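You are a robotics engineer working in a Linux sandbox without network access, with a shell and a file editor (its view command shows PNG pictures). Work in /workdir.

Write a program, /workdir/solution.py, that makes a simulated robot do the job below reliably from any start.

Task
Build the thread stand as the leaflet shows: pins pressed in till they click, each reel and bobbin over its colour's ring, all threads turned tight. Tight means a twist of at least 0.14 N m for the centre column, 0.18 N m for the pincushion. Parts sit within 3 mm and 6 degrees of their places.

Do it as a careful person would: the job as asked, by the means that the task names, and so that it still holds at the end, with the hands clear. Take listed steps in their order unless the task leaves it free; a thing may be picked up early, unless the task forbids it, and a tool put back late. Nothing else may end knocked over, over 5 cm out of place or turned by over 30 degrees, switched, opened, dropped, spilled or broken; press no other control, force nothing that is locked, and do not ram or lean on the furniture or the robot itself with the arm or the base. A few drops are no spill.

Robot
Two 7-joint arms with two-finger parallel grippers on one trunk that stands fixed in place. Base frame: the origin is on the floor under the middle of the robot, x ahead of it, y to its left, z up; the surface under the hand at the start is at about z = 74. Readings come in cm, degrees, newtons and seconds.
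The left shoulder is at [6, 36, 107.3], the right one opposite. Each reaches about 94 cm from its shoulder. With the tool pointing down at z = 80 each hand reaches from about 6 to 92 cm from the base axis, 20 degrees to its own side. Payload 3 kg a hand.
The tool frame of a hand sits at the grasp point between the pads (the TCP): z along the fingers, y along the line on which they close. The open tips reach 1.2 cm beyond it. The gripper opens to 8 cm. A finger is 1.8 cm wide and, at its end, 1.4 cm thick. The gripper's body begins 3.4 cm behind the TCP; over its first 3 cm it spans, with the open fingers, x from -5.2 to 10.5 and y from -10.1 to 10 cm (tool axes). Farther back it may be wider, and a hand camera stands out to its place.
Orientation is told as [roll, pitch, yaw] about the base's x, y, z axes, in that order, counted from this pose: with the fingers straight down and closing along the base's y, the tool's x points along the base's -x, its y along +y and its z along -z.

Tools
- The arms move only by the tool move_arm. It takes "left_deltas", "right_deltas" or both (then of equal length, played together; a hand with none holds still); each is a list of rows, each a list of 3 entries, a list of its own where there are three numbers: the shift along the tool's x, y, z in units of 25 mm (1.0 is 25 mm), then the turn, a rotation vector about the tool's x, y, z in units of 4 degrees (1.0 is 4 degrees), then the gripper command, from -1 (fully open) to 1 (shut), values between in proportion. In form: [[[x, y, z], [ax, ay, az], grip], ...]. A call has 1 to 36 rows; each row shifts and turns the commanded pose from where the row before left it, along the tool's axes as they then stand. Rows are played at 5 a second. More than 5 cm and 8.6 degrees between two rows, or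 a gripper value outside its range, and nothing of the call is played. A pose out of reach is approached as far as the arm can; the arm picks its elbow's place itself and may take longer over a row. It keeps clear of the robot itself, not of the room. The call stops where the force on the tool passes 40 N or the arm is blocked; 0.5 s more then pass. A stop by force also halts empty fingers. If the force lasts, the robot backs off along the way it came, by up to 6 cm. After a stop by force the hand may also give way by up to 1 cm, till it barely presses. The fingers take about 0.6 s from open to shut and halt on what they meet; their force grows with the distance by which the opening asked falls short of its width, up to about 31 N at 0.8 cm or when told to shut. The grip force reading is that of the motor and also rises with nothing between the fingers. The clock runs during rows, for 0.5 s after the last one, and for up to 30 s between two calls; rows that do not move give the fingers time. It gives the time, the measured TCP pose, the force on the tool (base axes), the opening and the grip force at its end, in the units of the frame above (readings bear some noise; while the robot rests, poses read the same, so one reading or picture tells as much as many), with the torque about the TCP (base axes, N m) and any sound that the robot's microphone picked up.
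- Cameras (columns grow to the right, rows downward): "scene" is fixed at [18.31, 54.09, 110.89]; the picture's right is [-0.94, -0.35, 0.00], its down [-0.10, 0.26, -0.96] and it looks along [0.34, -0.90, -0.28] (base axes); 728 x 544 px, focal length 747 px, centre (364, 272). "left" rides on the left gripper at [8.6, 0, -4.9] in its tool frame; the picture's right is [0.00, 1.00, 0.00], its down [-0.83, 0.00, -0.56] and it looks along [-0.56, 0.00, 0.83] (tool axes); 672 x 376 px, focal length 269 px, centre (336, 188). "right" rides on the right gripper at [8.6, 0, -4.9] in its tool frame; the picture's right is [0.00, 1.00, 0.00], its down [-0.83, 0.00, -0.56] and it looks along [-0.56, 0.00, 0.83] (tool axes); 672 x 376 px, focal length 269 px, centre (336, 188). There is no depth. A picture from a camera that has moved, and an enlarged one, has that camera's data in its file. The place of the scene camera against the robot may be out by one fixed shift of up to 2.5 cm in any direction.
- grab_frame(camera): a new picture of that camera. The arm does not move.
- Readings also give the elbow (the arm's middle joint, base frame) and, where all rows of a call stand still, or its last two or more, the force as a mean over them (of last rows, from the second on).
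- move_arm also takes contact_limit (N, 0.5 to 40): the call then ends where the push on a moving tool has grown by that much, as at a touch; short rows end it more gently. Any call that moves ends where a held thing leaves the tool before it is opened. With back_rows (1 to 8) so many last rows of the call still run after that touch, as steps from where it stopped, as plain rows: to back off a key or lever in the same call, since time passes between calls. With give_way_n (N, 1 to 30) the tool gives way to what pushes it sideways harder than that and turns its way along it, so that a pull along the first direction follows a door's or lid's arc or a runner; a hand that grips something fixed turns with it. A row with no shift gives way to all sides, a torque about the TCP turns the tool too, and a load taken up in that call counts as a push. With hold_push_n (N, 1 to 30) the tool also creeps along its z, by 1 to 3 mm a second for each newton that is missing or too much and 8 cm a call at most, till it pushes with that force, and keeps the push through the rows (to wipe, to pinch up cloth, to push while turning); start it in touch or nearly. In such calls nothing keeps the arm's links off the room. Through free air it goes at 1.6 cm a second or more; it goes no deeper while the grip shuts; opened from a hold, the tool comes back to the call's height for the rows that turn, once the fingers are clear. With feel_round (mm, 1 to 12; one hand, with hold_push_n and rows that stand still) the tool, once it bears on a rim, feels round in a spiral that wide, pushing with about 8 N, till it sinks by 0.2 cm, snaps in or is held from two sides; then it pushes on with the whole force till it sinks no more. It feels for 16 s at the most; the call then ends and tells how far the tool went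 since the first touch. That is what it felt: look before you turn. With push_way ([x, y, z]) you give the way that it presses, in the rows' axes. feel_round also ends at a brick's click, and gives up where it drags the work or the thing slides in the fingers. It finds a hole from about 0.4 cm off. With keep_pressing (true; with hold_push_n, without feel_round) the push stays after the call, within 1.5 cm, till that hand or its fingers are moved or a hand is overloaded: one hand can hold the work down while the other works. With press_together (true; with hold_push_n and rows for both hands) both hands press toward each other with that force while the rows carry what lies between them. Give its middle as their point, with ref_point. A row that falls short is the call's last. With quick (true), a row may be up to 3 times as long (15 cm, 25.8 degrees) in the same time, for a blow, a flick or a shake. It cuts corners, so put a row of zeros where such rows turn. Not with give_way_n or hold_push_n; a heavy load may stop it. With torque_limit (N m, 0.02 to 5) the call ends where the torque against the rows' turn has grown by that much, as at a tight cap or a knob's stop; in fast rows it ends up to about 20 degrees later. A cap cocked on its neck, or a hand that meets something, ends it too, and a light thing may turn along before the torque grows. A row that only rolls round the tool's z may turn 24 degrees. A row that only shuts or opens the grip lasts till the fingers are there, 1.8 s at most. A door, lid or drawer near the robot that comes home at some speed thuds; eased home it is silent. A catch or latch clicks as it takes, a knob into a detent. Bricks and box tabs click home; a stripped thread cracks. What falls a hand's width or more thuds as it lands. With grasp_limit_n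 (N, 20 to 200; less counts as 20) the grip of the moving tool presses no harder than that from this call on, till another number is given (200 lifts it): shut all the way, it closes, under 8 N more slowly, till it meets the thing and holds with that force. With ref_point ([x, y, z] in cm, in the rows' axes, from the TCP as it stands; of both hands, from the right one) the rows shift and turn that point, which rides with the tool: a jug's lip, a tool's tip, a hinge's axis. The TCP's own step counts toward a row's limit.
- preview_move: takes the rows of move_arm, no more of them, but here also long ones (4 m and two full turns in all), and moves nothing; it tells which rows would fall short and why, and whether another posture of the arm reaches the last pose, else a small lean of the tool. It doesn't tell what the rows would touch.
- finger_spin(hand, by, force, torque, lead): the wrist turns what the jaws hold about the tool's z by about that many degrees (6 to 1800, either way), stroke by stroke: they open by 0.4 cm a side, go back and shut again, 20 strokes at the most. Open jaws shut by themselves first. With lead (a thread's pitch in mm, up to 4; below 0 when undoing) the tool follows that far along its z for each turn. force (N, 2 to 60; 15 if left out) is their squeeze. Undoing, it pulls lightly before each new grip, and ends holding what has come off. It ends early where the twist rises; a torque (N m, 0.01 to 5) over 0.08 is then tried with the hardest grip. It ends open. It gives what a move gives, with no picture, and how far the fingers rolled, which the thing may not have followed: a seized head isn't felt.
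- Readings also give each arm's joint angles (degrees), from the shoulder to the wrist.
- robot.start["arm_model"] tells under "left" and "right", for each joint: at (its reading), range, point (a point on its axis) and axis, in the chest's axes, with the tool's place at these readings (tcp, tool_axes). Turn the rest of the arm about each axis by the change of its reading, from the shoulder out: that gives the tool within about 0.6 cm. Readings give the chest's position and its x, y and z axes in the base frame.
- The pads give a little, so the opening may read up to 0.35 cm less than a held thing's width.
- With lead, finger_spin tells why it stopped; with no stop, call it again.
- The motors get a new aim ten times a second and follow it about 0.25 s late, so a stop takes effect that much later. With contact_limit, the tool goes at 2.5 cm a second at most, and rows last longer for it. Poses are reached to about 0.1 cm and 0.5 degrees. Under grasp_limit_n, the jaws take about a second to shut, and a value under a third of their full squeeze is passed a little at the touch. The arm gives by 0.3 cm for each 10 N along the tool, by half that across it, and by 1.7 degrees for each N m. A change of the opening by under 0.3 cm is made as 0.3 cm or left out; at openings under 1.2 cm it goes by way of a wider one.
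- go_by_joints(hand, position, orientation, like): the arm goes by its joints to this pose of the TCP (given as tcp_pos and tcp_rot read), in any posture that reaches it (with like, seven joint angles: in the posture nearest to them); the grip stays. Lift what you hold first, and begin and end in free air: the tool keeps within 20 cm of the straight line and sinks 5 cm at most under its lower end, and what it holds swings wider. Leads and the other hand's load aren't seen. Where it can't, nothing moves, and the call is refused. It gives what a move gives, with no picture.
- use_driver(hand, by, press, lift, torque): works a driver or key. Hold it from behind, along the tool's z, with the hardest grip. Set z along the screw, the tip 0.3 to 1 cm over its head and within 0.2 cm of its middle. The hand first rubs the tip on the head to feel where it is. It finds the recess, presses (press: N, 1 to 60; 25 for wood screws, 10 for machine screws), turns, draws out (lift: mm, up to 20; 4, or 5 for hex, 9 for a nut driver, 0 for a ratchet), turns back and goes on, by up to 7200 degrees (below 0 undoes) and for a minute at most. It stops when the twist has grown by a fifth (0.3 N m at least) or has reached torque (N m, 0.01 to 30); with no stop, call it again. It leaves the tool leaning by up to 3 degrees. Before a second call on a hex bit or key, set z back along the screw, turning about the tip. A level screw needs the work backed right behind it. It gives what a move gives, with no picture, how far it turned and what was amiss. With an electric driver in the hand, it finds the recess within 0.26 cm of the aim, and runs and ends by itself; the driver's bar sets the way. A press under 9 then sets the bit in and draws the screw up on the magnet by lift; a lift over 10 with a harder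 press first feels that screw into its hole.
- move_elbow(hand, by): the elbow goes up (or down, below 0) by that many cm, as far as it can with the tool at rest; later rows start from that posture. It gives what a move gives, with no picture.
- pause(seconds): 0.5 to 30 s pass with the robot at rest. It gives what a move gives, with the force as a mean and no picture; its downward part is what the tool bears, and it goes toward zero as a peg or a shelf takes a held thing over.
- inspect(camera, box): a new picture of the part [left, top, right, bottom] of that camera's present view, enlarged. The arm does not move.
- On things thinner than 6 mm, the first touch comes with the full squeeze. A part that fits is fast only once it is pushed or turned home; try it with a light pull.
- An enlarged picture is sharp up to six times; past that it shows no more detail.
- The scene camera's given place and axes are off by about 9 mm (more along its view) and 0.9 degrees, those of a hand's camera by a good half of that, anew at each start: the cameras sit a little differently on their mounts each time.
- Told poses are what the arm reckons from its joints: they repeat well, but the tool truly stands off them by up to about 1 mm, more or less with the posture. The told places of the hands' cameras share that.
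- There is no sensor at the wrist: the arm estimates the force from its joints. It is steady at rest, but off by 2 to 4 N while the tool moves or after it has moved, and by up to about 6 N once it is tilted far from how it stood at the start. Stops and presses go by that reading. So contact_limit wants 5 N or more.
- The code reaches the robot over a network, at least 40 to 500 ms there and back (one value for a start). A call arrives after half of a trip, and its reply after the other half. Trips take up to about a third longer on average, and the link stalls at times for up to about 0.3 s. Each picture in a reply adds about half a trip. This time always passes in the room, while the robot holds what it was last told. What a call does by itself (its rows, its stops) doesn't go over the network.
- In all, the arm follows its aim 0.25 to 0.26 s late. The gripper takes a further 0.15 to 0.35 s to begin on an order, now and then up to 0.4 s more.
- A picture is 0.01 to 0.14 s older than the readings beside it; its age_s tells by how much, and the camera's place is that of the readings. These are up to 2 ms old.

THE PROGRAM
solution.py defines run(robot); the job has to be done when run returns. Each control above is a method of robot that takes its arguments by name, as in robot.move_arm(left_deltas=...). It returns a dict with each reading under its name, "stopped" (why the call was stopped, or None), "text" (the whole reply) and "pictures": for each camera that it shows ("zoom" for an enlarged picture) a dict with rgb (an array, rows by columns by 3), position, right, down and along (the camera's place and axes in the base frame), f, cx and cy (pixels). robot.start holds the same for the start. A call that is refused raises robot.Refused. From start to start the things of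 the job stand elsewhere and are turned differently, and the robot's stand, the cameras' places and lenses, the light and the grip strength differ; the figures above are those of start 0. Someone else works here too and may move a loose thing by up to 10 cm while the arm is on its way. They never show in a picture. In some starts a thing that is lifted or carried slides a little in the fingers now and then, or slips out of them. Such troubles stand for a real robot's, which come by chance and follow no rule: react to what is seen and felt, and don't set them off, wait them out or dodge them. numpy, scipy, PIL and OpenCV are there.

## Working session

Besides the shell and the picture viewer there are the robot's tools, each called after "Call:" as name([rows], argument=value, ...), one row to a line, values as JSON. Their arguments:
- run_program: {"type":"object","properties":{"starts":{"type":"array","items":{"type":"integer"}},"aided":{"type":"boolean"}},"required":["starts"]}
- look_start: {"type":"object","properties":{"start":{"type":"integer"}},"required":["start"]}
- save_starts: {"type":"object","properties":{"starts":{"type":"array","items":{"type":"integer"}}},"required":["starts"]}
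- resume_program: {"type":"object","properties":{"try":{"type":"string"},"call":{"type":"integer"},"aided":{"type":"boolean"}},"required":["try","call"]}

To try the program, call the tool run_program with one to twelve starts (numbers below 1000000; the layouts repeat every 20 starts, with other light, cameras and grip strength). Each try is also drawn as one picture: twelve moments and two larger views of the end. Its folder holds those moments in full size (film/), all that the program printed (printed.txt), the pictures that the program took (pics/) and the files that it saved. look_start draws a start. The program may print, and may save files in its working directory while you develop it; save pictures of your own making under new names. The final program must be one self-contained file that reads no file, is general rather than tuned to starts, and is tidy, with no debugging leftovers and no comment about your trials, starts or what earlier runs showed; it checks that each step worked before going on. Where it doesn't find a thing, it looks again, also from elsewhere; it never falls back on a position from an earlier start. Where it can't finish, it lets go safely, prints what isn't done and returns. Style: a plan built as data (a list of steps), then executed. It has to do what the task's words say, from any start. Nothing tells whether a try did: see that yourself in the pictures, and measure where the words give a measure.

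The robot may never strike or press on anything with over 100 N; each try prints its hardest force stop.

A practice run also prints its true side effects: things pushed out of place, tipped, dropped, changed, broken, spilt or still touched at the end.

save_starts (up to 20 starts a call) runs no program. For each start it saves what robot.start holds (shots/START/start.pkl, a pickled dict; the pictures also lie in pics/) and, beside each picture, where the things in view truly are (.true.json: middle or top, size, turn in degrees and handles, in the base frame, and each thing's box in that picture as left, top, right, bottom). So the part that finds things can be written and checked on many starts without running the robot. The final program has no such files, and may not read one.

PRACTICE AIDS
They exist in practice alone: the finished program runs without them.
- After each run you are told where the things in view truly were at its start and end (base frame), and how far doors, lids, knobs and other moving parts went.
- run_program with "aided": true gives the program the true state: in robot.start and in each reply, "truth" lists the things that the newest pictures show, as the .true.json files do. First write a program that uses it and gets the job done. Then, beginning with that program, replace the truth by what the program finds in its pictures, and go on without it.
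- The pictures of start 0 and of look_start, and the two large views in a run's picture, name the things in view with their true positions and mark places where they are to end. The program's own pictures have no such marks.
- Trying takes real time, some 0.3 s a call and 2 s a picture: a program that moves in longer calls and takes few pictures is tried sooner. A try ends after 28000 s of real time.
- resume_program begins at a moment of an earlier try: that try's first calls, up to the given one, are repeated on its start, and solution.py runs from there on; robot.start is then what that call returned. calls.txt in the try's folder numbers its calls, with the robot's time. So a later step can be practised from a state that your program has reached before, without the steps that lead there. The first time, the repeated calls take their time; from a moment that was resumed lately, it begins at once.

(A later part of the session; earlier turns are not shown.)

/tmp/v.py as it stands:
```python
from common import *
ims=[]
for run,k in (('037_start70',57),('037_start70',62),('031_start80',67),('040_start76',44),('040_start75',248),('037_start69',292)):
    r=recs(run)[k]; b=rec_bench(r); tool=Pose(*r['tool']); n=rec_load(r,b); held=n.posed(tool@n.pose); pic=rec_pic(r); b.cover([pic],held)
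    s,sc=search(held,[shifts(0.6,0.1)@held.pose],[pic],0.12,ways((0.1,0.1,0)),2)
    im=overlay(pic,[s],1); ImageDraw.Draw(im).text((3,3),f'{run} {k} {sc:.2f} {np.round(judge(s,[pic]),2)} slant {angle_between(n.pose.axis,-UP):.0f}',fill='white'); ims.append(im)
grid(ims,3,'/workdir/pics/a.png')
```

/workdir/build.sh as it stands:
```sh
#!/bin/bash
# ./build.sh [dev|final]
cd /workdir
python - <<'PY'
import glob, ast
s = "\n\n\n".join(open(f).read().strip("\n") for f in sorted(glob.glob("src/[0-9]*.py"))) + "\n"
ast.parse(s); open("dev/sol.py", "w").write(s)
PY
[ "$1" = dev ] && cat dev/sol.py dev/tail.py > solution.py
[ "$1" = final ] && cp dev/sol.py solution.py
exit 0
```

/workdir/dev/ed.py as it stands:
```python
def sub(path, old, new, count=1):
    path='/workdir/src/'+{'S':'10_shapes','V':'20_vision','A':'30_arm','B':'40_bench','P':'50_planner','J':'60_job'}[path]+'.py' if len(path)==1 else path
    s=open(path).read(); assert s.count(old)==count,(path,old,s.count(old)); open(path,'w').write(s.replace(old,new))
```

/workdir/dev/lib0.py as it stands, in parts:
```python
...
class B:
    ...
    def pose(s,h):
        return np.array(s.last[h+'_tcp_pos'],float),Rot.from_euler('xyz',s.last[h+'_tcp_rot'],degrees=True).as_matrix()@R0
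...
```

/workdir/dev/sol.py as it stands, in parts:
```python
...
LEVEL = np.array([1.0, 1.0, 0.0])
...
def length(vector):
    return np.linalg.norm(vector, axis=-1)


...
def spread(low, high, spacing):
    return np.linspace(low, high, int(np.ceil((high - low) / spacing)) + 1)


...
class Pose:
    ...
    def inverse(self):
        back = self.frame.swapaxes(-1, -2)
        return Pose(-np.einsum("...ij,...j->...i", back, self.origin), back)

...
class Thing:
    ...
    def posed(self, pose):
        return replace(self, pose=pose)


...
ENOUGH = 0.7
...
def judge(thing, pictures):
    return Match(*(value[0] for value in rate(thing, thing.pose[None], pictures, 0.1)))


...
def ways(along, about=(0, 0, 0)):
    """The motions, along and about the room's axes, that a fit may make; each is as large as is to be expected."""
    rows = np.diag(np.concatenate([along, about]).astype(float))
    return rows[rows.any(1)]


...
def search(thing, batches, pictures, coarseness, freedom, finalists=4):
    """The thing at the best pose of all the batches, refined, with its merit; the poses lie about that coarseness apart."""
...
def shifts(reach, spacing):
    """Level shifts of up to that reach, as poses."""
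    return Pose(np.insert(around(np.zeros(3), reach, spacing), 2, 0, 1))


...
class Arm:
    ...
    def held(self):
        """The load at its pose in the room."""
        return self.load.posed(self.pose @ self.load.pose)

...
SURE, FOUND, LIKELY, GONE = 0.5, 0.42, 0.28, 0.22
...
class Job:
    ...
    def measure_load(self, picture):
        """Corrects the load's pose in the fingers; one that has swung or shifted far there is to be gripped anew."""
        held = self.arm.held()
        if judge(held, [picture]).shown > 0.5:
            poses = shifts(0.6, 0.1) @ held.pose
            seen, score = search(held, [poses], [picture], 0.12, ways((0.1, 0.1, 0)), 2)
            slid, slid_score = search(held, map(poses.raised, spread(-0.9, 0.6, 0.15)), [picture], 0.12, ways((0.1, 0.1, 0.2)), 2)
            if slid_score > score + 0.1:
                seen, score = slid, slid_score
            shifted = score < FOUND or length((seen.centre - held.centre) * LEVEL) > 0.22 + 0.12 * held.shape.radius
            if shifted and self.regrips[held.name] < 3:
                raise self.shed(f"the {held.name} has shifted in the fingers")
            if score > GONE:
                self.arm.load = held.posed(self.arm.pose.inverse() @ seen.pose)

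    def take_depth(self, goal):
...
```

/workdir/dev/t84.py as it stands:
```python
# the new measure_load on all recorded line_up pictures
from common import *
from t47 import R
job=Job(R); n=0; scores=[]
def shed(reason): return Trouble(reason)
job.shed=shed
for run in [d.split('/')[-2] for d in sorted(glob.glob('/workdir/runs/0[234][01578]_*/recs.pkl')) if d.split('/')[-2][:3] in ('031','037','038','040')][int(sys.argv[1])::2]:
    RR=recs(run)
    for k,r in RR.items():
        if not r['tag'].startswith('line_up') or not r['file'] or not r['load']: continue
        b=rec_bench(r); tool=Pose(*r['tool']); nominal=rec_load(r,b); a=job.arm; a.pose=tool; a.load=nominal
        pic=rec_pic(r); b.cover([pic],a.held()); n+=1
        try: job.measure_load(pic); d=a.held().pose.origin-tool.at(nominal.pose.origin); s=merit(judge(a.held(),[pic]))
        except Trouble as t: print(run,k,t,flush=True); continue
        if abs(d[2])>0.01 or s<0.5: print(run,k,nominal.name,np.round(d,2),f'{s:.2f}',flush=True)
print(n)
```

View /workdir/pics/a.png

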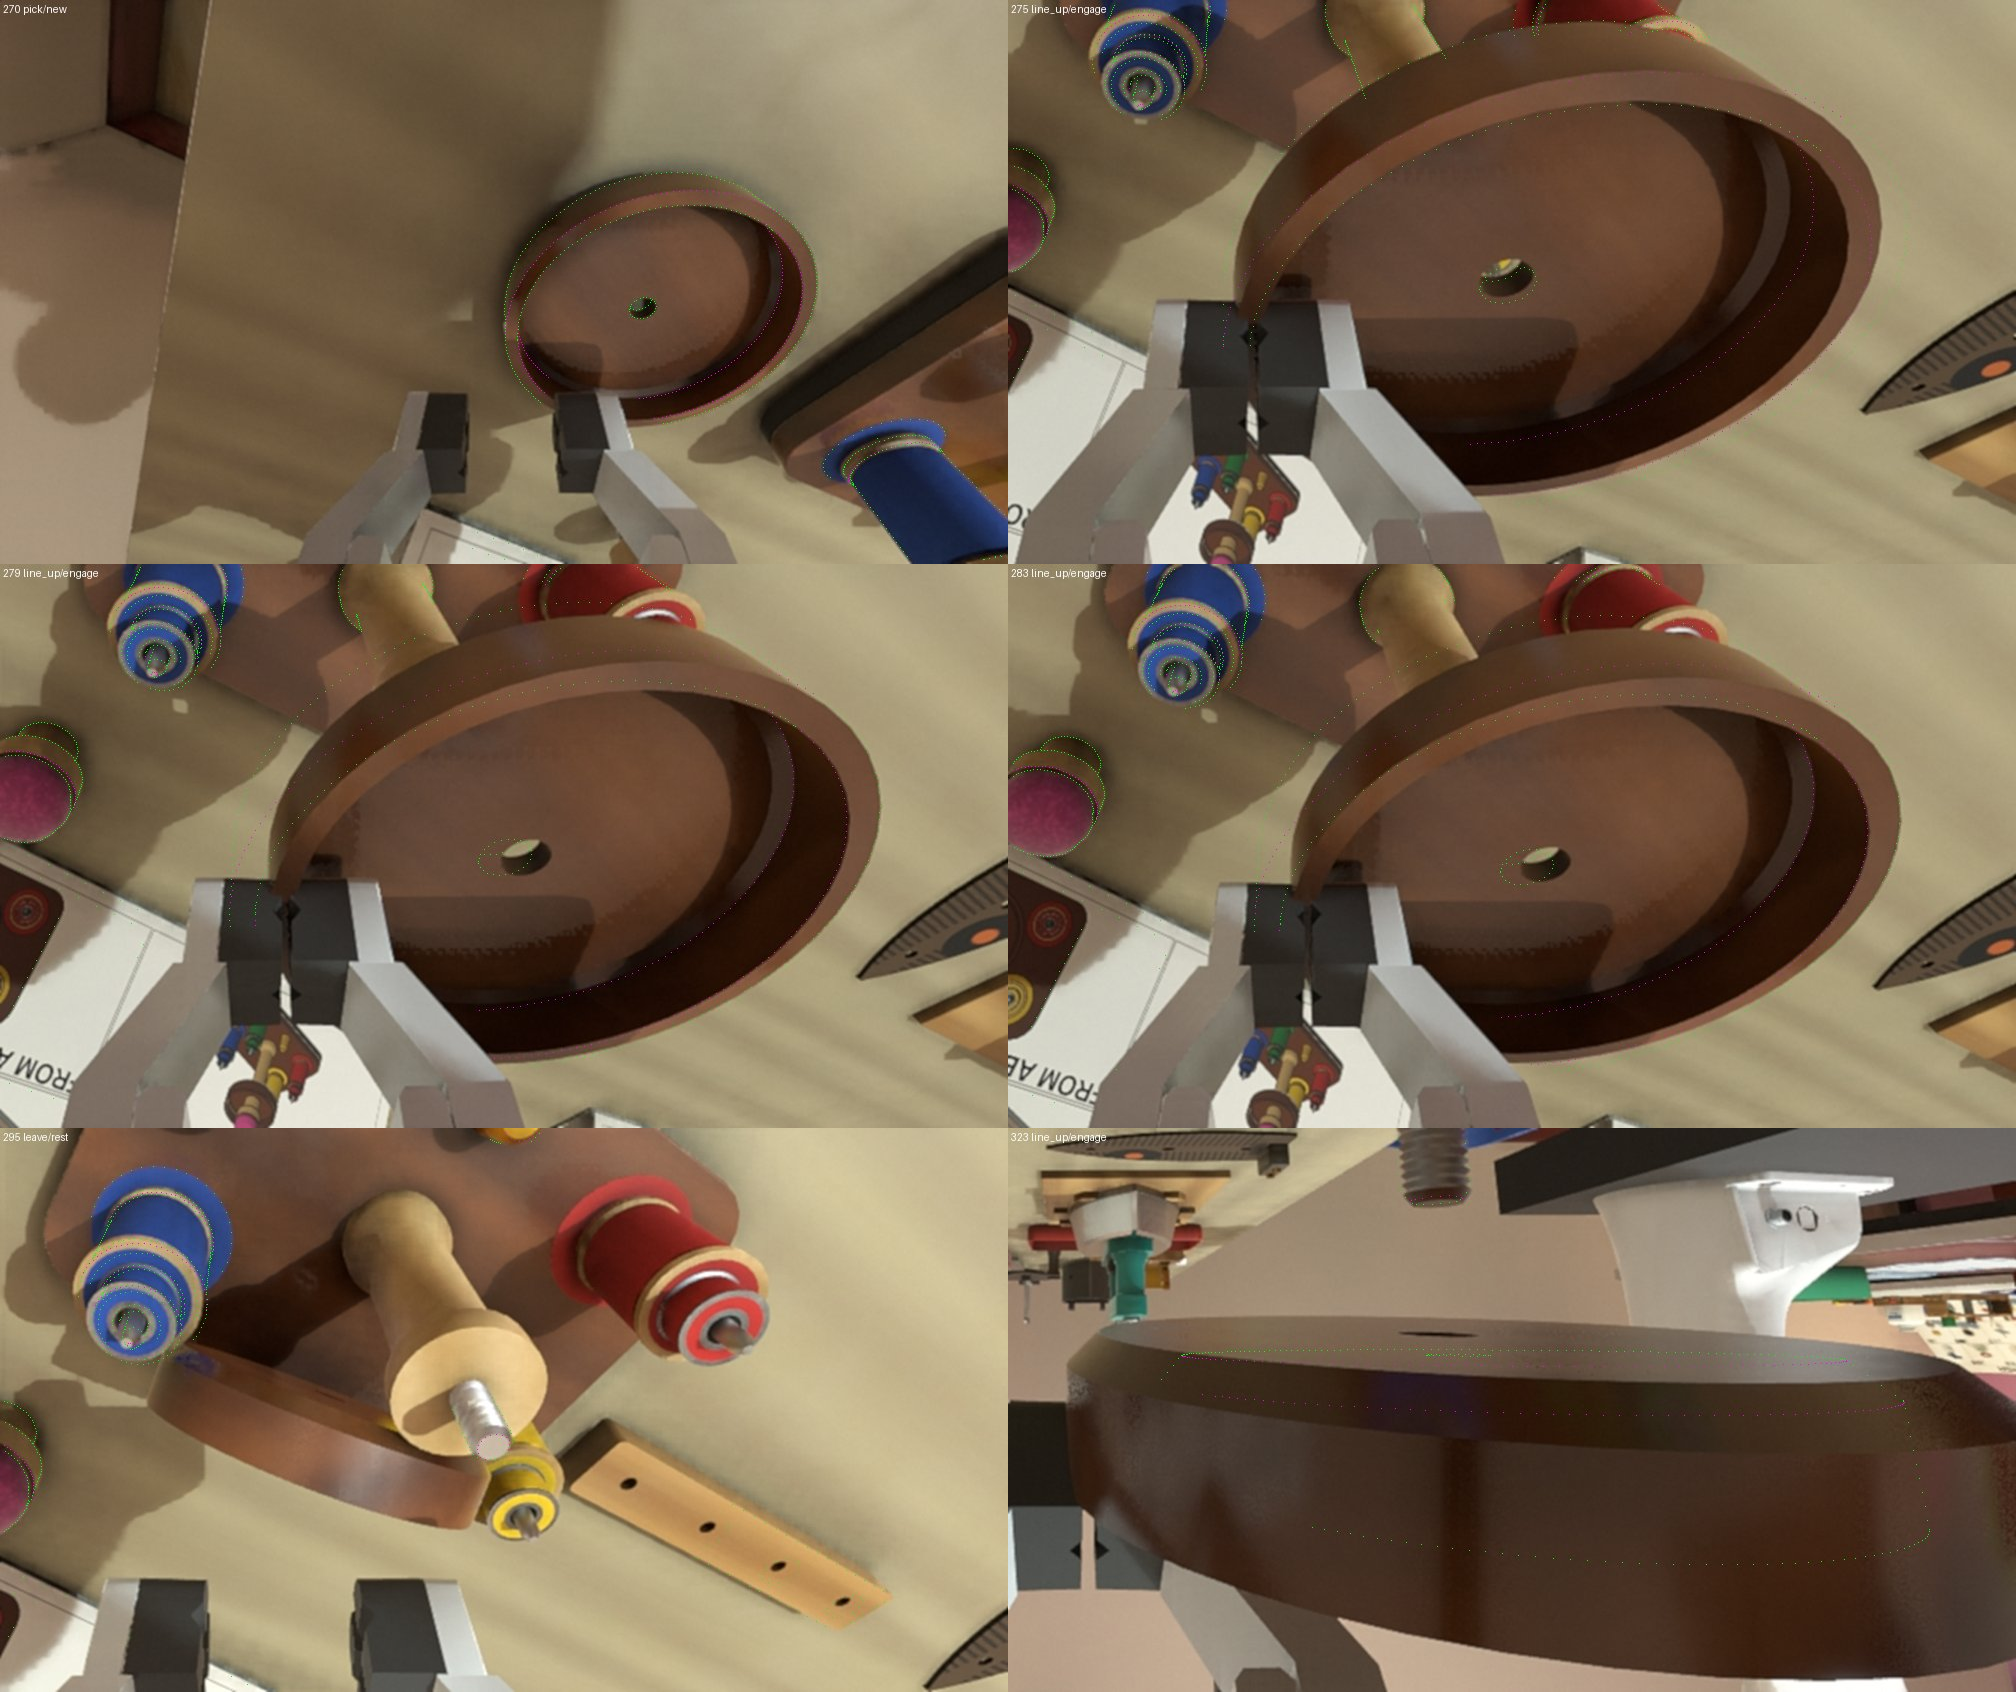

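```bash
cd /workdir/dev; cp /tmp/v.py t85.py; python t85.py; sed -n 80,112p ../runs/037_start70/log.txt | cut -c1-170
```

```text
   52 t180 r move_a3  [43.62 -40.08 80.14] [-0.2 44.8 100.2] F[-1 1 -2] w4.33 J[-11 15 18 151 -82 50 -19] 
   53 t183 r move_a9 {'contact_limit': 10} [43.61 -40.12 76.29] [-0.2 44.8 100.2] F[0 2 -1] w4.33 J[-10 23 16 148 -88 51 -13] 
   54 t184 r move_a3  [43.61 -40.13 76.28] [-0.2 44.8 100.2] F[0 2 -1] w2.32 J[-10 23 16 148 -88 51 -13] 
   pick centre column held [3.64 -0.00 4.60] ax[-0.71 -0.00 -0.70] (8s)
   55 t192 r move_a27  [45.79 -38.04 82.15] [-0.2 -45.0 139.8] F[-1 -1 -1] w2.28 J[-56 33 43 128 -0 67 -149] 
   56 t193 r move_e {'by': 30} [45.81 -38.00 82.12] [-0.4 -45.2 140.4] F[0 -0 -1] w2.28 J[-37 27 25 128 11 68 -158] right hand out of reach, approached as far as the arm 
   57 picture line_up/engage
   measure_load [3.64 -0.00 4.60] ax[-0.71 -0.00 -0.70] [0.28 1.00 0.44] 
   58 t195 r move_a7  [45.72 -38.13 80.26] [-0.3 -45.1 140.3] F[0 -2 3] w2.28 J[-36 29 24 128 10 66 -158] 
   59 t197 r move_a5  [45.68 -38.04 80.27] [-0.4 -45.2 140.4] F[-1 -0 2] w2.28 J[-36 29 24 128 10 66 -158] 
   60 t198 r move_a5 {'contact_limit': 7} [45.69 -38.05 80.27] [-0.4 -45.2 140.4] F[-0 -1 -1] w2.28 J[-36 29 24 128 10 66 -158] stopped in row 3 (right hand): touch
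   lower False above 0.45 lead 0.00 gap -0.10 foot [0.02 -0.01] load [3.64 -0.00 4.60] 
   61 t200 r move_a6  [45.66 -38.07 82.56] [-0.4 -45.2 140.4] F[1 -1 -3] w2.28 J[-37 26 25 128 11 69 -158] 
   62 picture line_up/engage
   63 t202 r move_a8  [45.10 -36.33 82.60] [-0.4 -45.2 139.9] F[1 -1 -2] w2.28 J[-37 25 26 130 12 67 -157] 
   64 t206 r move_a19 {'contact_limit': 7} [45.13 -36.34 80.24] [-0.4 -45.2 139.9] F[0 -0 1] w2.28 J[-36 28 25 130 11 64 -157] stopped in row 14 (right hand): touch
   65 t207 r move_a3  [45.13 -36.34 80.24] [-0.4 -45.2 139.9] F[0 -0 1] w4.41 J[-36 28 25 130 11 64 -157] 
!! the centre column has shifted in the fingers
=== centre column call 65 wall 319
   66 t210 r move_a11  [45.13 -36.22 97.37] [0.1 -45.3 139.5] F[0 1 -1] w4.41 J[-39 6 28 128 19 88 -157] 
   67 t212 r move_a3  [45.14 -36.22 97.36] [0.1 -45.3 139.5] F[0 0 -1] w0.00 J[-39 6 28 128 19 88 -157] 
   68 t219 r move_a32  [46.42 -37.36 93.00] [-0.6 20.0 -37.4] F[1 0 -1] w0.00 J[-30 -2 24 142 13 58 23] 
   69 picture look_at/looks_round
   70 t223 r move_a16  [46.42 -37.74 92.99] [0.0 20.4 32.7] F[-1 1 -3] w0.00 J[-24 -2 26 142 -11 58 -24] 
   71 picture look_at/looks_round
   72 t227 r move_a16  [47.17 -41.08 92.61] [0.3 10.4 97.9] F[2 0 -1] w0.00 J[-27 -9 22 154 -12 33 -92] 
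   73 picture look_at/looks_round
   seek centre column True [44.32 -35.59 74.00] ax[0.00 0.00 1.00] [0.71 1.00 2.76] (7s)
   74 t238 r move_a14  [45.49 -34.37 90.31] [0.1 20.4 45.9] F[0 -0 -2] w0.00 J[-25 -1 32 145 -15 52 -28] 
   75 picture look_at/looks_round
   76 t243 r move_a19  [45.53 -36.72 90.31] [0.0 20.0 -44.4] F[1 0 -2] w0.00 J[-30 -1 24 146 16 52 27] 
   77 picture look_at/looks_round
   refit centre column True [44.31 -35.61 74.00] ax[0.00 0.00 1.00] [0.88 1.00 2.00] 
```

View /workdir/pics/a.png

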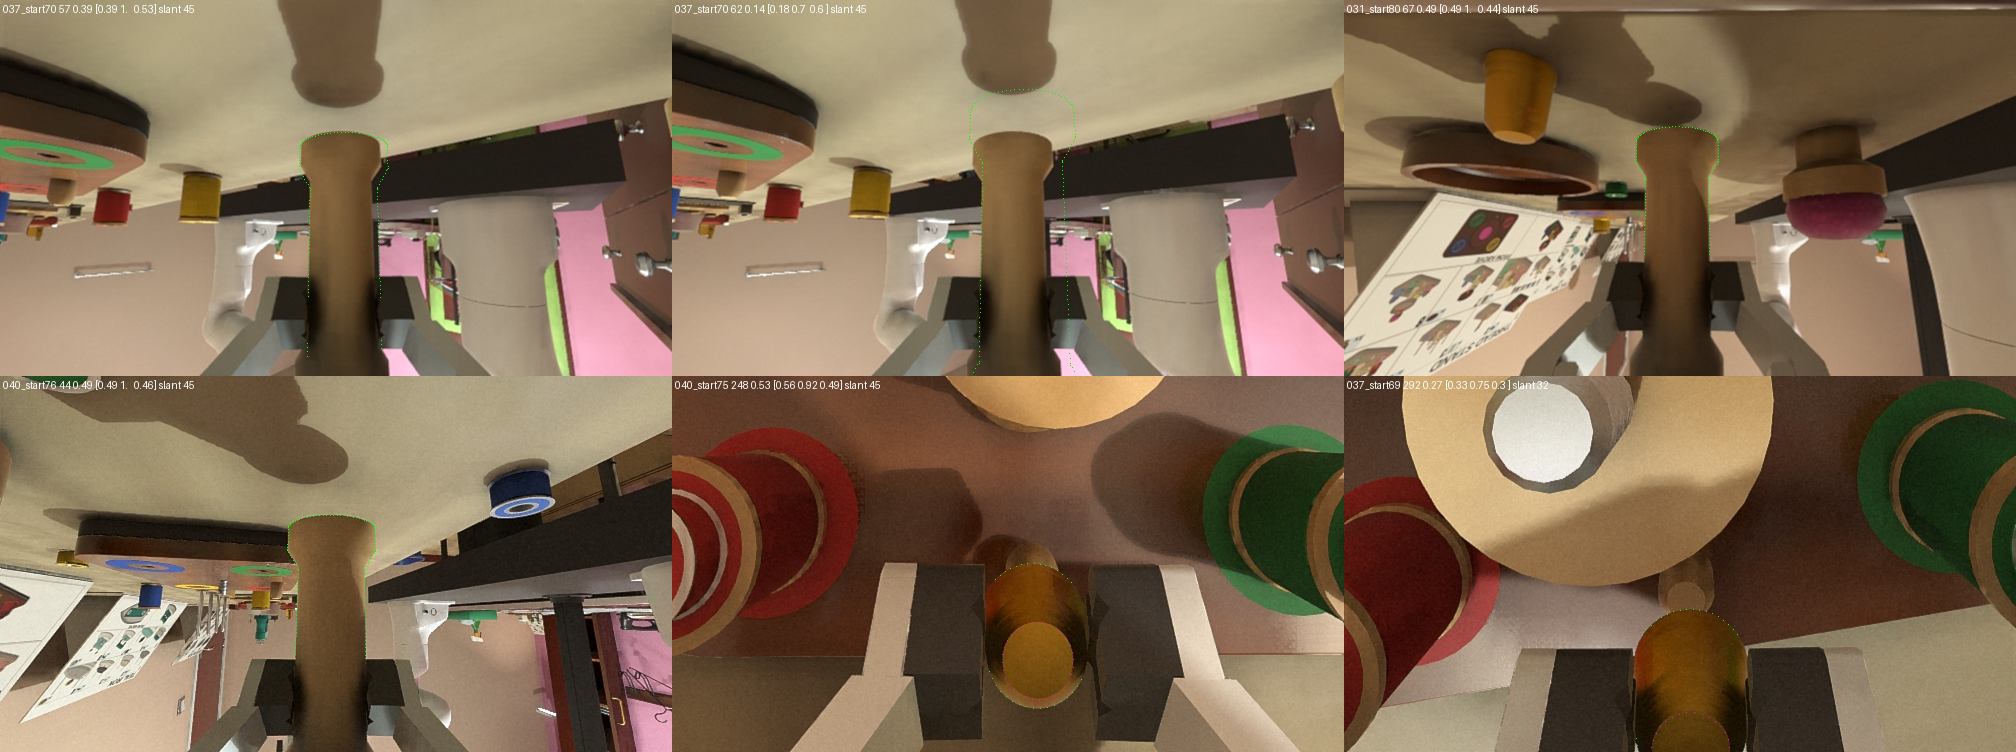

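```bash
cd /workdir/dev; cat > e.py <<'EOF'
from ed import sub
sub('J','''        if judge(held, [picture]).shown > 0.5:
            poses = shifts(0.6, 0.1) @ held.pose
            seen, score = search(held, [poses], [picture], 0.12, ways((0.1, 0.1, 0)), 2)
            slid, slid_score = search(held, map(poses.raised, spread(-0.9, 0.6, 0.15)), [picture], 0.12, ways((0.1, 0.1, 0.2)), 2)
            if slid_score > score + 0.1:
                seen, score = slid, slid_score
            shifted = score < FOUND or length((seen.centre - held.centre) * LEVEL) > 0.22 + 0.12 * held.shape.radius
            if shifted and self.regrips[held.name] < 3:
                raise self.shed(f"the {held.name} has shifted in the fingers")
            if score > GONE:
                self.arm.load = held.posed(self.arm.pose.inverse() @ seen.pose)
''','''        share = min(1, judge(held, [picture]).shown / ENOUGH)
        if share < 0.55:
            return
        poses, heights = shifts(0.6, 0.1) @ held.pose, spread(-0.9, 0.6, 0.15)
        seen, score = search(held, [poses], [picture], 0.12, ways((0.1, 0.1, 0)), 2)
        slid, slid_score = search(held, map(poses.raised, heights), [picture], 0.12, ways((0.1, 0.1, 0.2)), 2)
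        if slid_score > score + 0.1:
            seen, score = slid, slid_score
        shifted = score < FOUND * share or length((seen.centre - held.centre) * LEVEL) > 0.22 + 0.12 * held.shape.radius
        if shifted and self.regrips[held.name] < 3:
            raise self.shed(f"the {held.name} has shifted in the fingers")
        if score > GONE:
            self.arm.load = held.posed(self.arm.pose.inverse() @ seen.pose)
''')
EOF
python e.py; cd ..; ./build.sh dev; cd dev
sed -i "s/if abs(d\[2\])>0.01 or s<0.5: print(run,k,nominal.name,np.round(d,2),f'{s:.2f}',flush=True)/sh=judge(nominal.posed(tool@nominal.pose),[pic]).shown\n        if sh<0.55: print(run,k,nominal.name,np.round(d,2).tolist(),f'{s:.2f} shown {sh:.2f}',flush=True)/" t84.py
export OMP_NUM_THREADS=1 OPENBLAS_NUM_THREADS=1; (python t84.py 0 > /tmp/a0 2>&1 &  python t84.py 1 > /tmp/a1 2>&1; wait); sort /tmp/a0 /tmp/a1
```

```text
031_start62 270 thimble [-0.0, 0.02, 0.0] 0.46 shown 0.40
031_start62 43 centre column [-0.02, 0.04, 0.0] 0.52 shown 0.44
031_start63 255 thimble [0.01, -0.01, -0.0] 0.64 shown 0.54
031_start63 58 centre column [0.01, 0.01, 0.0] 0.62 shown 0.50
031_start64 262 thimble [-0.01, -0.01, 0.0] 0.64 shown 0.52
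031_start64 61 centre column [0.0, 0.03, 0.0] 0.50 shown 0.44
031_start66 281 thimble [0.04, 0.03, -0.0] 0.53 shown 0.47
031_start79 132 the pin for the red ring has shifted in the fingers
031_start79 137 the pin for the red ring has shifted in the fingers
031_start79 144 the pin for the red ring has shifted in the fingers
031_start79 167 the pin for the red ring has shifted in the fingers
031_start79 169 the pin for the red ring has shifted in the fingers
031_start80 287 thimble [0.03, -0.02, 0.0] 0.58 shown 0.49
031_start80 67 centre column [-0.03, 0.02, 0.0] 0.49 shown 0.46
037_start65 75 centre column [-0.02, -0.1, 0.0] 0.67 shown 0.50
037_start67 44 centre column [-0.03, -0.04, 0.0] 0.53 shown 0.44
037_start68 245 thimble [0.01, 0.02, 0.0] 0.69 shown 0.54
037_start68 46 centre column [-0.03, -0.0, 0.0] 0.57 shown 0.48
037_start69 292 thimble [0.0, 0.0, 0.0] 0.27 shown 0.30
037_start70 287 thimble [0.03, 0.01, 0.0] 0.67 shown 0.52
037_start70 57 centre column [-0.27, 0.22, -0.39] 0.60 shown 0.44
037_start70 62 the centre column has shifted in the fingers
037_start71 249 thimble [-0.13, 0.07, 0.0] 0.58 shown 0.52
038_start12 43 centre column [-0.04, -0.01, -0.0] 0.54 shown 0.44
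038_start13 135 the pin for the blue ring has shifted in the fingers
038_start13 385 thimble [0.01, 0.03, 0.0] 0.61 shown 0.50
038_start14 74 centre column [-0.02, 0.01, 0.0] 0.52 shown 0.44
038_start15 43 centre column [0.09, -0.14, 0.0] 0.54 shown 0.44
038_start15 97 pin for the green ring [0.0, 0.0, 0.0] 0.04 shown 0.22
038_start16 64 centre column [0.02, -0.05, 0.0] 0.54 shown 0.44
040_start72 256 thimble [0.02, 0.04, 0.0] 0.54 shown 0.49
040_start72 44 centre column [0.02, 0.04, 0.0] 0.51 shown 0.46
040_start73 283 the button dish has shifted in the fingers
040_start73 323 the button dish has shifted in the fingers
040_start74 250 thimble [0.03, -0.01, 0.0] 0.62 shown 0.49
040_start74 50 centre column [0.01, -0.07, 0.0] 0.57 shown 0.44
040_start75 248 thimble [-0.05, 0.03, 0.0] 0.53 shown 0.49
040_start75 42 centre column [0.02, -0.09, 0.0] 0.55 shown 0.46
040_start76 44 centre column [-0.01, -0.07, 0.0] 0.49 shown 0.44
040_start77 270 thimble [0.01, -0.0, 0.0] 0.64 shown 0.52
202
207
```

Call:
run_program(starts=[78,81,82,83,84,85])

```text
start 78: the program ran to its end; ended at 1301 s after 391 calls; force stops 0; side effects: none; picture: runs/041_start78/film.png
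truly, at the start (base frame, cm): stand base middle [54.1, -19.6, 75.8], turned -87.0 degrees; red reel middle [48.8, -1.7, 76.1], turned -18.0 degrees; red bobbin middle [52.7, -48.8, 74.6], turned -23.0 degrees; yellow reel middle [66.6, 8.0, 76.1], turned 76.0 degrees; yellow bobbin middle [63.9, -11.0, 74.6], turned -172.0 degrees; blue reel middle [54.7, 3.8, 76.1], turned -91.0 degrees; blue bobbin middle [70.3, -19.1, 74.6], turned 46.0 degrees; green reel middle [43.0, 8.5, 76.1], turned 157.0 degrees; green bobbin middle [41.9, -30.3, 74.6], turned 60.0 degrees; thimble middle [65.7, -18.9, 75.1], turned 149.0 degrees; button dish middle [58.7, -39.0, 74.9], turned -63.0 degrees; reel pin middle [59.5, 8.5, 78.4], turned 90.0 degrees; reel pin middle [59.5, 3.5, 78.4], turned 90.0 degrees; reel pin middle [59.5, -1.5, 78.4], turned 90.0 degrees; reel pin middle [59.5, -6.5, 78.4], turned 90.0 degrees; centre column middle [70.4, -31.4, 75.6], turned -117.0 degrees
truly, at the end (base frame, cm): stand base middle [54.1, -19.6, 75.8], turned -87.0 degrees; red reel middle [50.3, -13.6, 78.6], turned -5.0 degrees; red bobbin middle [50.3, -13.5, 81.3], turned -20.0 degrees; yellow reel middle [57.3, -13.3, 78.6], turned 79.0 degrees; yellow bobbin middle [57.4, -13.2, 81.3], turned -132.0 degrees; blue reel middle [58.0, -25.7, 78.6], turned -88.0 degrees; blue bobbin middle [58.0, -25.6, 81.3], turned 29.0 degrees; green reel middle [50.8, -26.0, 78.6], turned 159.0 degrees; green bobbin middle [50.8, -26.0, 81.3], turned 33.0 degrees; thimble middle [49.4, -19.8, 77.3], turned -31.0 degrees; button dish middle [54.1, -19.6, 85.6], turned -61.0 degrees; reel pin middle [50.2, -13.6, 79.0], turned 94.0 degrees; reel pin middle [57.4, -13.2, 79.0], turned 92.0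 degrees; reel pin middle [58.0, -25.6, 79.0], turned 94.0 degrees; reel pin middle [50.8, -26.0, 79.0], turned 91.0 degrees; centre column middle [54.1, -19.6, 81.3], turned -96.0 degrees
The thread stand is built.
391 === END calls 391 wall 1242

start 81: the program ran to its end; ended at 1164 s after 324 calls; force stops 0; side effects: none; picture: runs/041_start81/film.png
truly, at the start (base frame, cm): stand base middle [66.1, -25.9, 75.8], turned 31.0 degrees; red reel middle [82.9, 1.7, 76.1], turned -90.0 degrees; red bobbin middle [56.0, -44.9, 74.6], turned -18.0 degrees; yellow reel middle [54.8, 1.4, 76.1], turned 85.0 degrees; yellow bobbin middle [50.9, -11.5, 74.6], turned -3.0 degrees; blue reel middle [47.2, -6.0, 76.1], turned 7.0 degrees; blue bobbin middle [59.7, -10.9, 74.6], turned 132.0 degrees; green reel middle [69.2, 0.9, 76.1], turned -146.0 degrees; green bobbin middle [50.0, -34.7, 74.6], turned -175.0 degrees; thimble middle [59.4, -54.4, 75.1], turned 23.0 degrees; button dish middle [65.5, -44.5, 74.9], turned 90.0 degrees; reel pin middle [64.5, 3.5, 78.4], turned 90.0 degrees; reel pin middle [64.5, -1.5, 78.4], turned 90.0 degrees; reel pin middle [64.5, -6.5, 78.4], turned 90.0 degrees; reel pin middle [64.5, -11.5, 78.4], turned 90.0 degrees; centre column middle [47.7, -47.3, 75.6], turned 57.0 degrees
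truly, at the end (base frame, cm): stand base middle [66.0, -25.9, 75.8], turned 31.0 degrees; red reel middle [62.5, -32.0, 78.6], turned 21.0 degrees; red bobbin middle [62.5, -32.0, 81.3], turned -17.0 degrees; yellow reel middle [59.0, -26.0, 78.6], turned 85.0 degrees; yellow bobbin middle [58.8, -25.9, 81.3], turned -2.0 degrees; blue reel middle [69.5, -19.7, 78.6], turned 6.0 degrees; blue bobbin middle [69.6, -19.6, 81.3], turned 152.0 degrees; green reel middle [73.3, -25.9, 78.6], turned -145.0 degrees; green bobbin middle [73.2, -25.8, 81.3], turned -174.0 degrees; thimble middle [68.4, -29.8, 77.3], turned 63.0 degrees; button dish middle [66.1, -25.8, 85.6], turned 96.0 degrees; reel pin middle [62.5, -32.1, 79.0], turned 92.0 degrees; reel pin middle [58.9, -25.9, 79.0], turned 122.0 degrees; reel pin middle [69.5, -19.6, 79.0], turned 89.0 degrees; reel pin middle [73.2, -25.8, 79.0], turned 58.0 degrees; centre column middle [66.0, -25.9, 81.3], turned 29.0 degrees
36 !! not in the expected place: centre column
The thread stand is built.
324 === END calls 324 wall 1152

start 82: the program ran to its end; ended at 1111 s after 325 calls; force stops 0; side effects: none; picture: runs/041_start82/film.png
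truly, at the start (base frame, cm): stand base middle [44.3, -20.1, 75.8], turned -84.0 degrees; red reel middle [58.9, 2.9, 76.1], turned -19.0 degrees; red bobbin middle [57.1, -26.3, 74.6], turned 80.0 degrees; yellow reel middle [33.0, -8.7, 76.1], turned -17.0 degrees; yellow bobbin middle [60.9, 10.7, 74.6], turned -75.0 degrees; blue reel middle [44.3, 9.5, 76.1], turned -57.0 degrees; blue bobbin middle [31.3, -13.9, 74.6], turned 12.0 degrees; green reel middle [44.0, -5.6, 76.1], turned 77.0 degrees; green bobbin middle [44.3, -0.1, 74.6], turned -6.0 degrees; thimble middle [62.9, -18.3, 75.1], turned -23.0 degrees; button dish middle [57.8, -43.4, 74.9], turned -105.0 degrees; reel pin middle [49.5, 8.5, 78.4], turned 90.0 degrees; reel pin middle [49.5, 3.5, 78.4], turned 90.0 degrees; reel pin middle [49.5, -1.5, 78.4], turned 90.0 degrees; reel pin middle [49.5, -6.5, 78.4], turned 90.0 degrees; centre column middle [43.2, -45.8, 75.6], turned -11.0 degrees
truly, at the end (base frame, cm): stand base middle [44.3, -20.1, 75.8], turned -84.0 degrees; red reel middle [40.1, -14.3, 78.6], turned -24.0 degrees; red bobbin middle [40.0, -14.3, 81.3], turned 91.0 degrees; yellow reel middle [47.2, -13.5, 78.6], turned -21.0 degrees; yellow bobbin middle [47.2, -13.5, 81.3], turned -79.0 degrees; blue reel middle [48.4, -25.9, 78.6], turned -61.0 degrees; blue bobbin middle [48.6, -25.9, 81.3], turned 29.0 degrees; green reel middle [41.3, -26.6, 78.6], turned 69.0 degrees; green bobbin middle [41.3, -26.7, 81.3], turned 3.0 degrees; thimble middle [39.6, -20.6, 77.3], turned -18.0 degrees; button dish middle [44.3, -20.1, 85.6], turned -107.0 degrees; reel pin middle [48.5, -25.9, 79.0], turned 84.0 degrees; reel pin middle [41.3, -26.6, 79.0], turned 88.0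 degrees; centre column middle [44.3, -20.1, 81.3], turned -80.0 degrees; pincushion middle [44.3, -20.1, 87.7], turned 36.0 degrees; iron handle middle [45.0, 44.2, 83.1], turned -90.0 degrees
133 !! not in the expected place: green reel
The thread stand is built.
325 === END calls 325 wall 1120

start 83: the program ran to its end; ended at 1149 s after 322 calls; force stops 0; side effects: none; picture: runs/041_start83/film.png
truly, at the start (base frame, cm): stand base middle [66.2, -29.0, 75.8], turned 160.0 degrees; red reel middle [54.2, 0.4, 76.1], turned 13.0 degrees; red bobbin middle [50.0, -16.1, 74.6], turned -89.0 degrees; yellow reel middle [70.8, 6.2, 76.1], turned -172.0 degrees; yellow bobbin middle [58.2, -6.3, 74.6], turned -121.0 degrees; blue reel middle [48.4, -1.0, 76.1], turned 29.0 degrees; blue bobbin middle [57.9, -14.8, 74.6], turned 146.0 degrees; green reel middle [44.9, -22.5, 76.1], turned 7.0 degrees; green bobbin middle [51.0, -30.9, 74.6], turned 27.0 degrees; thimble middle [70.8, -45.2, 75.1], turned -140.0 degrees; button dish middle [59.2, -46.6, 74.9], turned -180.0 degrees; reel pin middle [64.5, -1.5, 78.4], turned 90.0 degrees; reel pin middle [64.5, -6.5, 78.4], turned 90.0 degrees; reel pin middle [64.5, -11.5, 78.4], turned 90.0 degrees; reel pin middle [64.5, -16.5, 78.4], turned 90.0 degrees; centre column middle [55.2, -59.2, 75.6], turned 11.0 degrees
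truly, at the end (base frame, cm): stand base middle [66.2, -29.0, 75.8], turned 160.0 degrees; red reel middle [73.2, -27.6, 78.6], turned 14.0 degrees; red bobbin middle [73.3, -27.6, 81.3], turned -88.0 degrees; yellow reel middle [70.8, -34.3, 78.6], turned 179.0 degrees; yellow bobbin middle [70.9, -34.4, 81.3], turned -121.0 degrees; blue reel middle [59.2, -30.2, 78.6], turned 39.0 degrees; blue bobbin middle [59.0, -30.3, 81.3], turned 136.0 degrees; green reel middle [61.6, -23.4, 78.6], turned 0.0 degrees; green bobbin middle [61.6, -23.4, 81.3], turned 68.0 degrees; thimble middle [67.8, -24.5, 77.3], turned 1.0 degrees; button dish middle [66.2, -28.9, 85.6], turned -175.0 degrees; reel pin middle [73.2, -27.6, 79.0], turned 91.0 degrees; reel pin middle [70.8, -34.4, 79.0], turned 79.0 degrees; reel pin middle [59.1, -30.3, 79.0], turned 131.0 degrees; reel pin middle [61.5, -23.5, 79.0], turned 109.0 degrees; centre column middle [66.2, -29.0, 81.3], turned -116.0 degrees
134 !! the fingers missed the green reel
The thread stand is built.
322 === END calls 322 wall 1120

start 84: the program ran to its end; ended at 1162 s after 339 calls; force stops 0; side effects: none; picture: runs/041_start84/film.png
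truly, at the start (base frame, cm): stand base middle [61.9, -21.9, 75.8], turned -91.0 degrees; red reel middle [76.9, -17.7, 76.1], turned 176.0 degrees; red bobbin middle [60.1, -47.1, 74.6], turned -33.0 degrees; yellow reel middle [51.6, 3.8, 76.1], turned -59.0 degrees; yellow bobbin middle [44.7, -21.0, 74.6], turned -29.0 degrees; blue reel middle [51.0, -12.5, 76.1], turned -58.0 degrees; blue bobbin middle [51.0, -41.7, 74.6], turned 120.0 degrees; green reel middle [75.0, -12.1, 76.1], turned 118.0 degrees; green bobbin middle [49.3, -20.5, 74.6], turned 56.0 degrees; thimble middle [51.2, -33.1, 75.1], turned -64.0 degrees; button dish middle [71.6, -44.7, 74.9], turned 91.0 degrees; reel pin middle [64.5, 8.5, 78.4], turned 90.0 degrees; reel pin middle [64.5, 3.5, 78.4], turned 90.0 degrees; reel pin middle [64.5, -1.5, 78.4], turned 90.0 degrees; reel pin middle [64.5, -6.5, 78.4], turned 90.0 degrees; centre column middle [51.6, -6.7, 75.6], turned -7.0 degrees
truly, at the end (base frame, cm): stand base middle [62.0, -21.9, 75.8], turned -91.0 degrees; red reel middle [58.5, -15.6, 78.6], turned -153.0 degrees; red bobbin middle [58.5, -15.5, 81.3], turned -44.0 degrees; blue reel middle [65.4, -28.1, 78.6], turned 37.0 degrees; blue bobbin middle [65.3, -28.1, 81.3], turned 119.0 degrees; green reel middle [58.3, -28.0, 78.6], turned 137.0 degrees; green bobbin middle [58.2, -27.9, 81.3], turned 64.0 degrees; thimble middle [57.3, -21.8, 77.3], turned -55.0 degrees; button dish middle [61.9, -21.9, 85.6], turned 86.0 degrees; reel pin middle [65.4, -28.1, 79.0], turned 90.0 degrees; reel pin middle [58.2, -28.0, 79.0], turned 100.0 degrees; centre column middle [62.0, -21.9, 81.3], turned -79.0 degrees; pincushion middle [62.0, -21.9, 87.7], turned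 -13.0 degrees
161 !! the blue reel slipped out of the fingers
The thread stand is built.
339 === END calls 339 wall 1211

start 85: the program ran to its end; ended at 1271 s after 346 calls; force stops 0; side effects: none; picture: runs/041_start85/film.png
truly, at the start (base frame, cm): stand base middle [57.0, -24.9, 75.8], turned 92.0 degrees; red reel middle [53.6, -0.5, 76.1], turned -111.0 degrees; red bobbin middle [41.0, -52.0, 74.6], turned -169.0 degrees; yellow reel middle [47.1, -6.5, 76.1], turned 76.0 degrees; yellow bobbin middle [42.2, 1.9, 74.6], turned -111.0 degrees; blue reel middle [64.8, -5.4, 76.1], turned -85.0 degrees; blue bobbin middle [68.3, -19.5, 74.6], turned -101.0 degrees; green reel middle [53.7, -7.7, 76.1], turned 152.0 degrees; green bobbin middle [40.4, -27.4, 74.6], turned 60.0 degrees; thimble middle [42.7, -42.1, 75.1], turned -85.0 degrees; button dish middle [51.7, -44.3, 74.9], turned 80.0 degrees; reel pin middle [59.5, 3.5, 78.4], turned 90.0 degrees; reel pin middle [59.5, -1.5, 78.4], turned 90.0 degrees; reel pin middle [59.5, -6.5, 78.4], turned 90.0 degrees; reel pin middle [59.5, -11.5, 78.4], turned 90.0 degrees; centre column middle [42.2, -20.2, 75.6], turned 173.0 degrees
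truly, at the end (base frame, cm): stand base middle [57.0, -24.9, 75.8], turned 92.0 degrees; red reel middle [60.9, -31.0, 78.6], turned -109.0 degrees; red bobbin middle [60.9, -31.0, 81.3], turned -166.0 degrees; yellow reel middle [53.7, -31.2, 78.6], turned 88.0 degrees; yellow bobbin middle [53.7, -31.3, 81.3], turned -84.0 degrees; blue reel middle [53.2, -18.8, 78.6], turned -53.0 degrees; blue bobbin middle [53.2, -18.8, 81.3], turned -120.0 degrees; green reel middle [60.4, -18.7, 78.6], turned 115.0 degrees; green bobbin middle [60.4, -18.6, 81.3], turned 61.0 degrees; thimble middle [61.6, -24.7, 77.3], turned 117.0 degrees; button dish middle [57.0, -24.9, 85.6], turned 123.0 degrees; reel pin middle [60.8, -31.0, 79.0], turned 91.0 degrees; reel pin middle [53.7, -31.3, 79.0], turned 91.0 degrees; reel pin middle [53.2, -18.9, 79.0], turned 92.0 degrees; reel pin middle [60.4, -18.6, 79.0], turned 83.0 degrees; centre column middle [57.0, -24.9, 81.3], turned -127.0 degrees
274 !! the thimble has shifted in the fingers
The thread stand is built.
346 === END calls 346 wall 1255
```

```bash
cd /workdir; for s in 78 81 82 83 84 85; do echo -n "$s: "; grep -c "snap" runs/041_start$s/log.txt | tr '\n' ' '; grep "finger" runs/041_start$s/log.txt | grep -c "torque asked\|reached\|stopped"; done; grep -n "next_move\|^===\|!!" runs/041_start78/log.txt | cut -c1-150 | head -70; echo; grep -B14 -A12 "missed the green" runs/041_start83/log.txt | cut -c1-170
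```

```text
78: 4 2
81: 4 2
82: 4 2
83: 4 2
84: 4 2
85: 4 2
52:=== centre column call 32 wall 255
53:   next_move centre column right cost 3.7 yaw -117 tilt 45 roll 0 RELAY [68.90 -31.18 74.00] ax[0.00 0.00 1.00] 
74:=== centre column call 47 wall 298
75:   next_move centre column right cost 1.5 yaw 0 tilt 0 roll 0 direct 
96:=== pin for the green ring call 61 wall 394
97:   next_move pin for the green ring right cost 2.0 yaw 100 tilt -0 roll 0 direct 
117:=== pin for the blue ring call 74 wall 427
118:   next_move pin for the blue ring right cost 1.9 yaw 80 tilt 0 roll 0 direct 
139:=== pin for the yellow ring call 88 wall 460
140:   next_move pin for the yellow ring right cost 1.8 yaw 100 tilt -0 roll 0 direct 
163:=== pin for the red ring call 104 wall 491
164:   next_move pin for the red ring right cost 1.8 yaw 80 tilt 0 roll 0 direct 
187:=== green reel call 120 wall 525
188:   next_move green reel right cost 2.6 yaw 20 tilt 0 roll 0 direct 
214:=== blue reel call 138 wall 572
215:   next_move blue reel right cost 2.5 yaw 80 tilt 0 roll 0 direct 
238:=== yellow reel call 153 wall 614
239:   next_move yellow reel right cost 2.5 yaw 20 tilt 0 roll 0 direct 
261:=== red reel call 167 wall 649
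262:   next_move red reel right cost 2.6 yaw 150 tilt -0 roll 0 direct 
283:=== green bobbin call 180 wall 689
284:   next_move green bobbin right cost 2.9 yaw 50 tilt 0 roll 0 direct 
308:=== blue bobbin call 196 wall 722
309:   next_move blue bobbin right cost 2.1 yaw 0 tilt 0 roll 0 direct 
331:=== yellow bobbin call 210 wall 755
332:   next_move yellow bobbin right cost 3.5 yaw -20 tilt 0 roll 0 direct 
354:=== red bobbin call 224 wall 786
355:   next_move red bobbin right cost 2.1 yaw 90 tilt -0 roll 0 direct 
378:=== thimble call 239 wall 825
379:   next_move thimble right cost 10.4 yaw 0 tilt 32 roll 0 direct 
397:=== thimble call 251 wall 846
398:   next_move thimble right cost 12.3 yaw 0 tilt 32 roll 0 direct 
416:=== thimble call 263 wall 863
417:   next_move thimble right cost 12.3 yaw 0 tilt 32 roll 0 direct 
435:=== thimble call 275 wall 882
436:   next_move thimble right cost 12.3 yaw 0 tilt 32 roll 0 direct 
455:=== thimble call 288 wall 903
456:   next_move thimble right cost 12.3 yaw 0 tilt 32 roll 0 direct 
476:=== thimble call 302 wall 924
477:   next_move thimble right cost 12.3 yaw 0 tilt 32 roll 0 direct 
496:=== thimble call 315 wall 945
497:   next_move thimble right cost 12.3 yaw 0 tilt 32 roll 0 direct 
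516:=== thimble call 328 wall 965
517:   next_move thimble right cost 12.3 yaw 0 tilt 32 roll 0 direct 
550:=== button dish call 353 wall 1013
551:   next_move button dish right cost 2.2 yaw 100 tilt -0 roll 0 direct 
574:=== pincushion call 368 wall 1042
575:   next_move pincushion right cost 2.1 yaw -180 tilt -0 roll 0 direct 
606:=== END calls 391 wall 1242

=== green reel call 124 wall 510
   next_move green reel right cost 2.7 yaw -10 tilt 0 roll 0 direct 
  125 t492 r move_a28  [44.76 -22.35 80.89] [0.0 0.2 -10.3] F[-3 -2 2] w4.38 J[21 12 -2 153 1 15 29] 
  126 t495 r move_a12  [44.65 -22.43 99.99] [0.0 0.2 -10.3] F[-2 1 3] w4.38 J[21 -18 -1 150 -0 49 30] 
  127 t497 r go_by_ {'position': [51.25344158114143, -20.062727901021358, 107.29], 'orientation': [0, 0, 19.404477159478084], 'like': [19.404477159478084, -11.51924486799
  128 t501 r move_a16  [44.95 -22.35 81.79] [0.0 -0.1 -10.1] F[-2 1 3] w4.38 J[18 10 1 154 -1 16 30] 
  129 picture pick/new
   refit green reel True [44.86 -22.47 74.00] ax[0.00 0.00 1.00] [0.87 1.00 1.00] 
   track_stand True [66.16 -28.96 73.98] 160.5 [0.39 0.28] [0.36 0.40] [0.20 0.24] 
  130 t504 r move_a3  [44.95 -22.35 81.79] [0.0 -0.1 -10.1] F[-2 1 4] w4.38 J[18 10 1 154 -1 16 30] 
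  131 t506 r move_a9 {'contact_limit': 10} [44.96 -22.38 77.97] [0.0 -0.1 -10.1] F[0 1 3] w4.38 J[18 18 0 152 -1 10 30] 
  132 t508 r move_a5  [44.89 -22.43 77.82] [0.0 -0.1 -10.1] F[-1 0 3] w4.38 J[18 18 0 152 -1 10 30] 
  133 t510 r move_a3  [44.89 -22.42 77.82] [0.0 -0.1 -10.1] F[-1 0 3] w0.00 J[18 18 0 152 -1 10 30] 
  134 t512 r move_a3  [44.89 -22.43 77.82] [0.0 -0.1 -10.1] F[-1 0 3] w4.41 J[18 18 0 152 -1 10 30] 
!! the fingers missed the green reel
=== green reel call 134 wall 528
  135 t515 r move_a11  [44.82 -22.46 94.70] [0.0 -0.1 -10.1] F[-3 -0 2] w4.41 J[18 -12 2 153 0 39 29] 
  136 t517 r move_a3  [44.83 -22.46 94.69] [0.0 -0.1 -10.1] F[-3 0 2] w0.00 J[18 -12 2 153 0 39 29] 
  137 t520 r move_a12  [45.24 -22.63 90.32] [0.4 20.0 -35.9] F[-1 -2 4] w0.00 J[16 1 -2 144 20 50 35] 
  138 picture look_at/looks_round
  139 t526 r move_a19  [45.07 -22.08 90.32] [0.0 19.9 53.8] F[-0 -1 2] w0.00 J[20 3 3 141 -12 54 -22] 
  140 picture look_at/looks_round
  141 t530 r move_a16  [46.12 -24.59 90.14] [-0.4 10.0 118.7] F[1 2 2] w0.00 J[18 -4 -0 154 -20 30 -84] 
  142 picture look_at/looks_round
   seek green reel True [45.13 -30.59 74.00] ax[0.00 0.00 1.00] [0.89 0.97 3.00] 
  143 t536 r move_a16  [46.55 -28.68 84.64] [-0.2 19.7 52.5] F[-2 -1 3] w0.00 J[16 10 -2 143 -18 44 -24] 
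  144 picture look_at/looks_round
```

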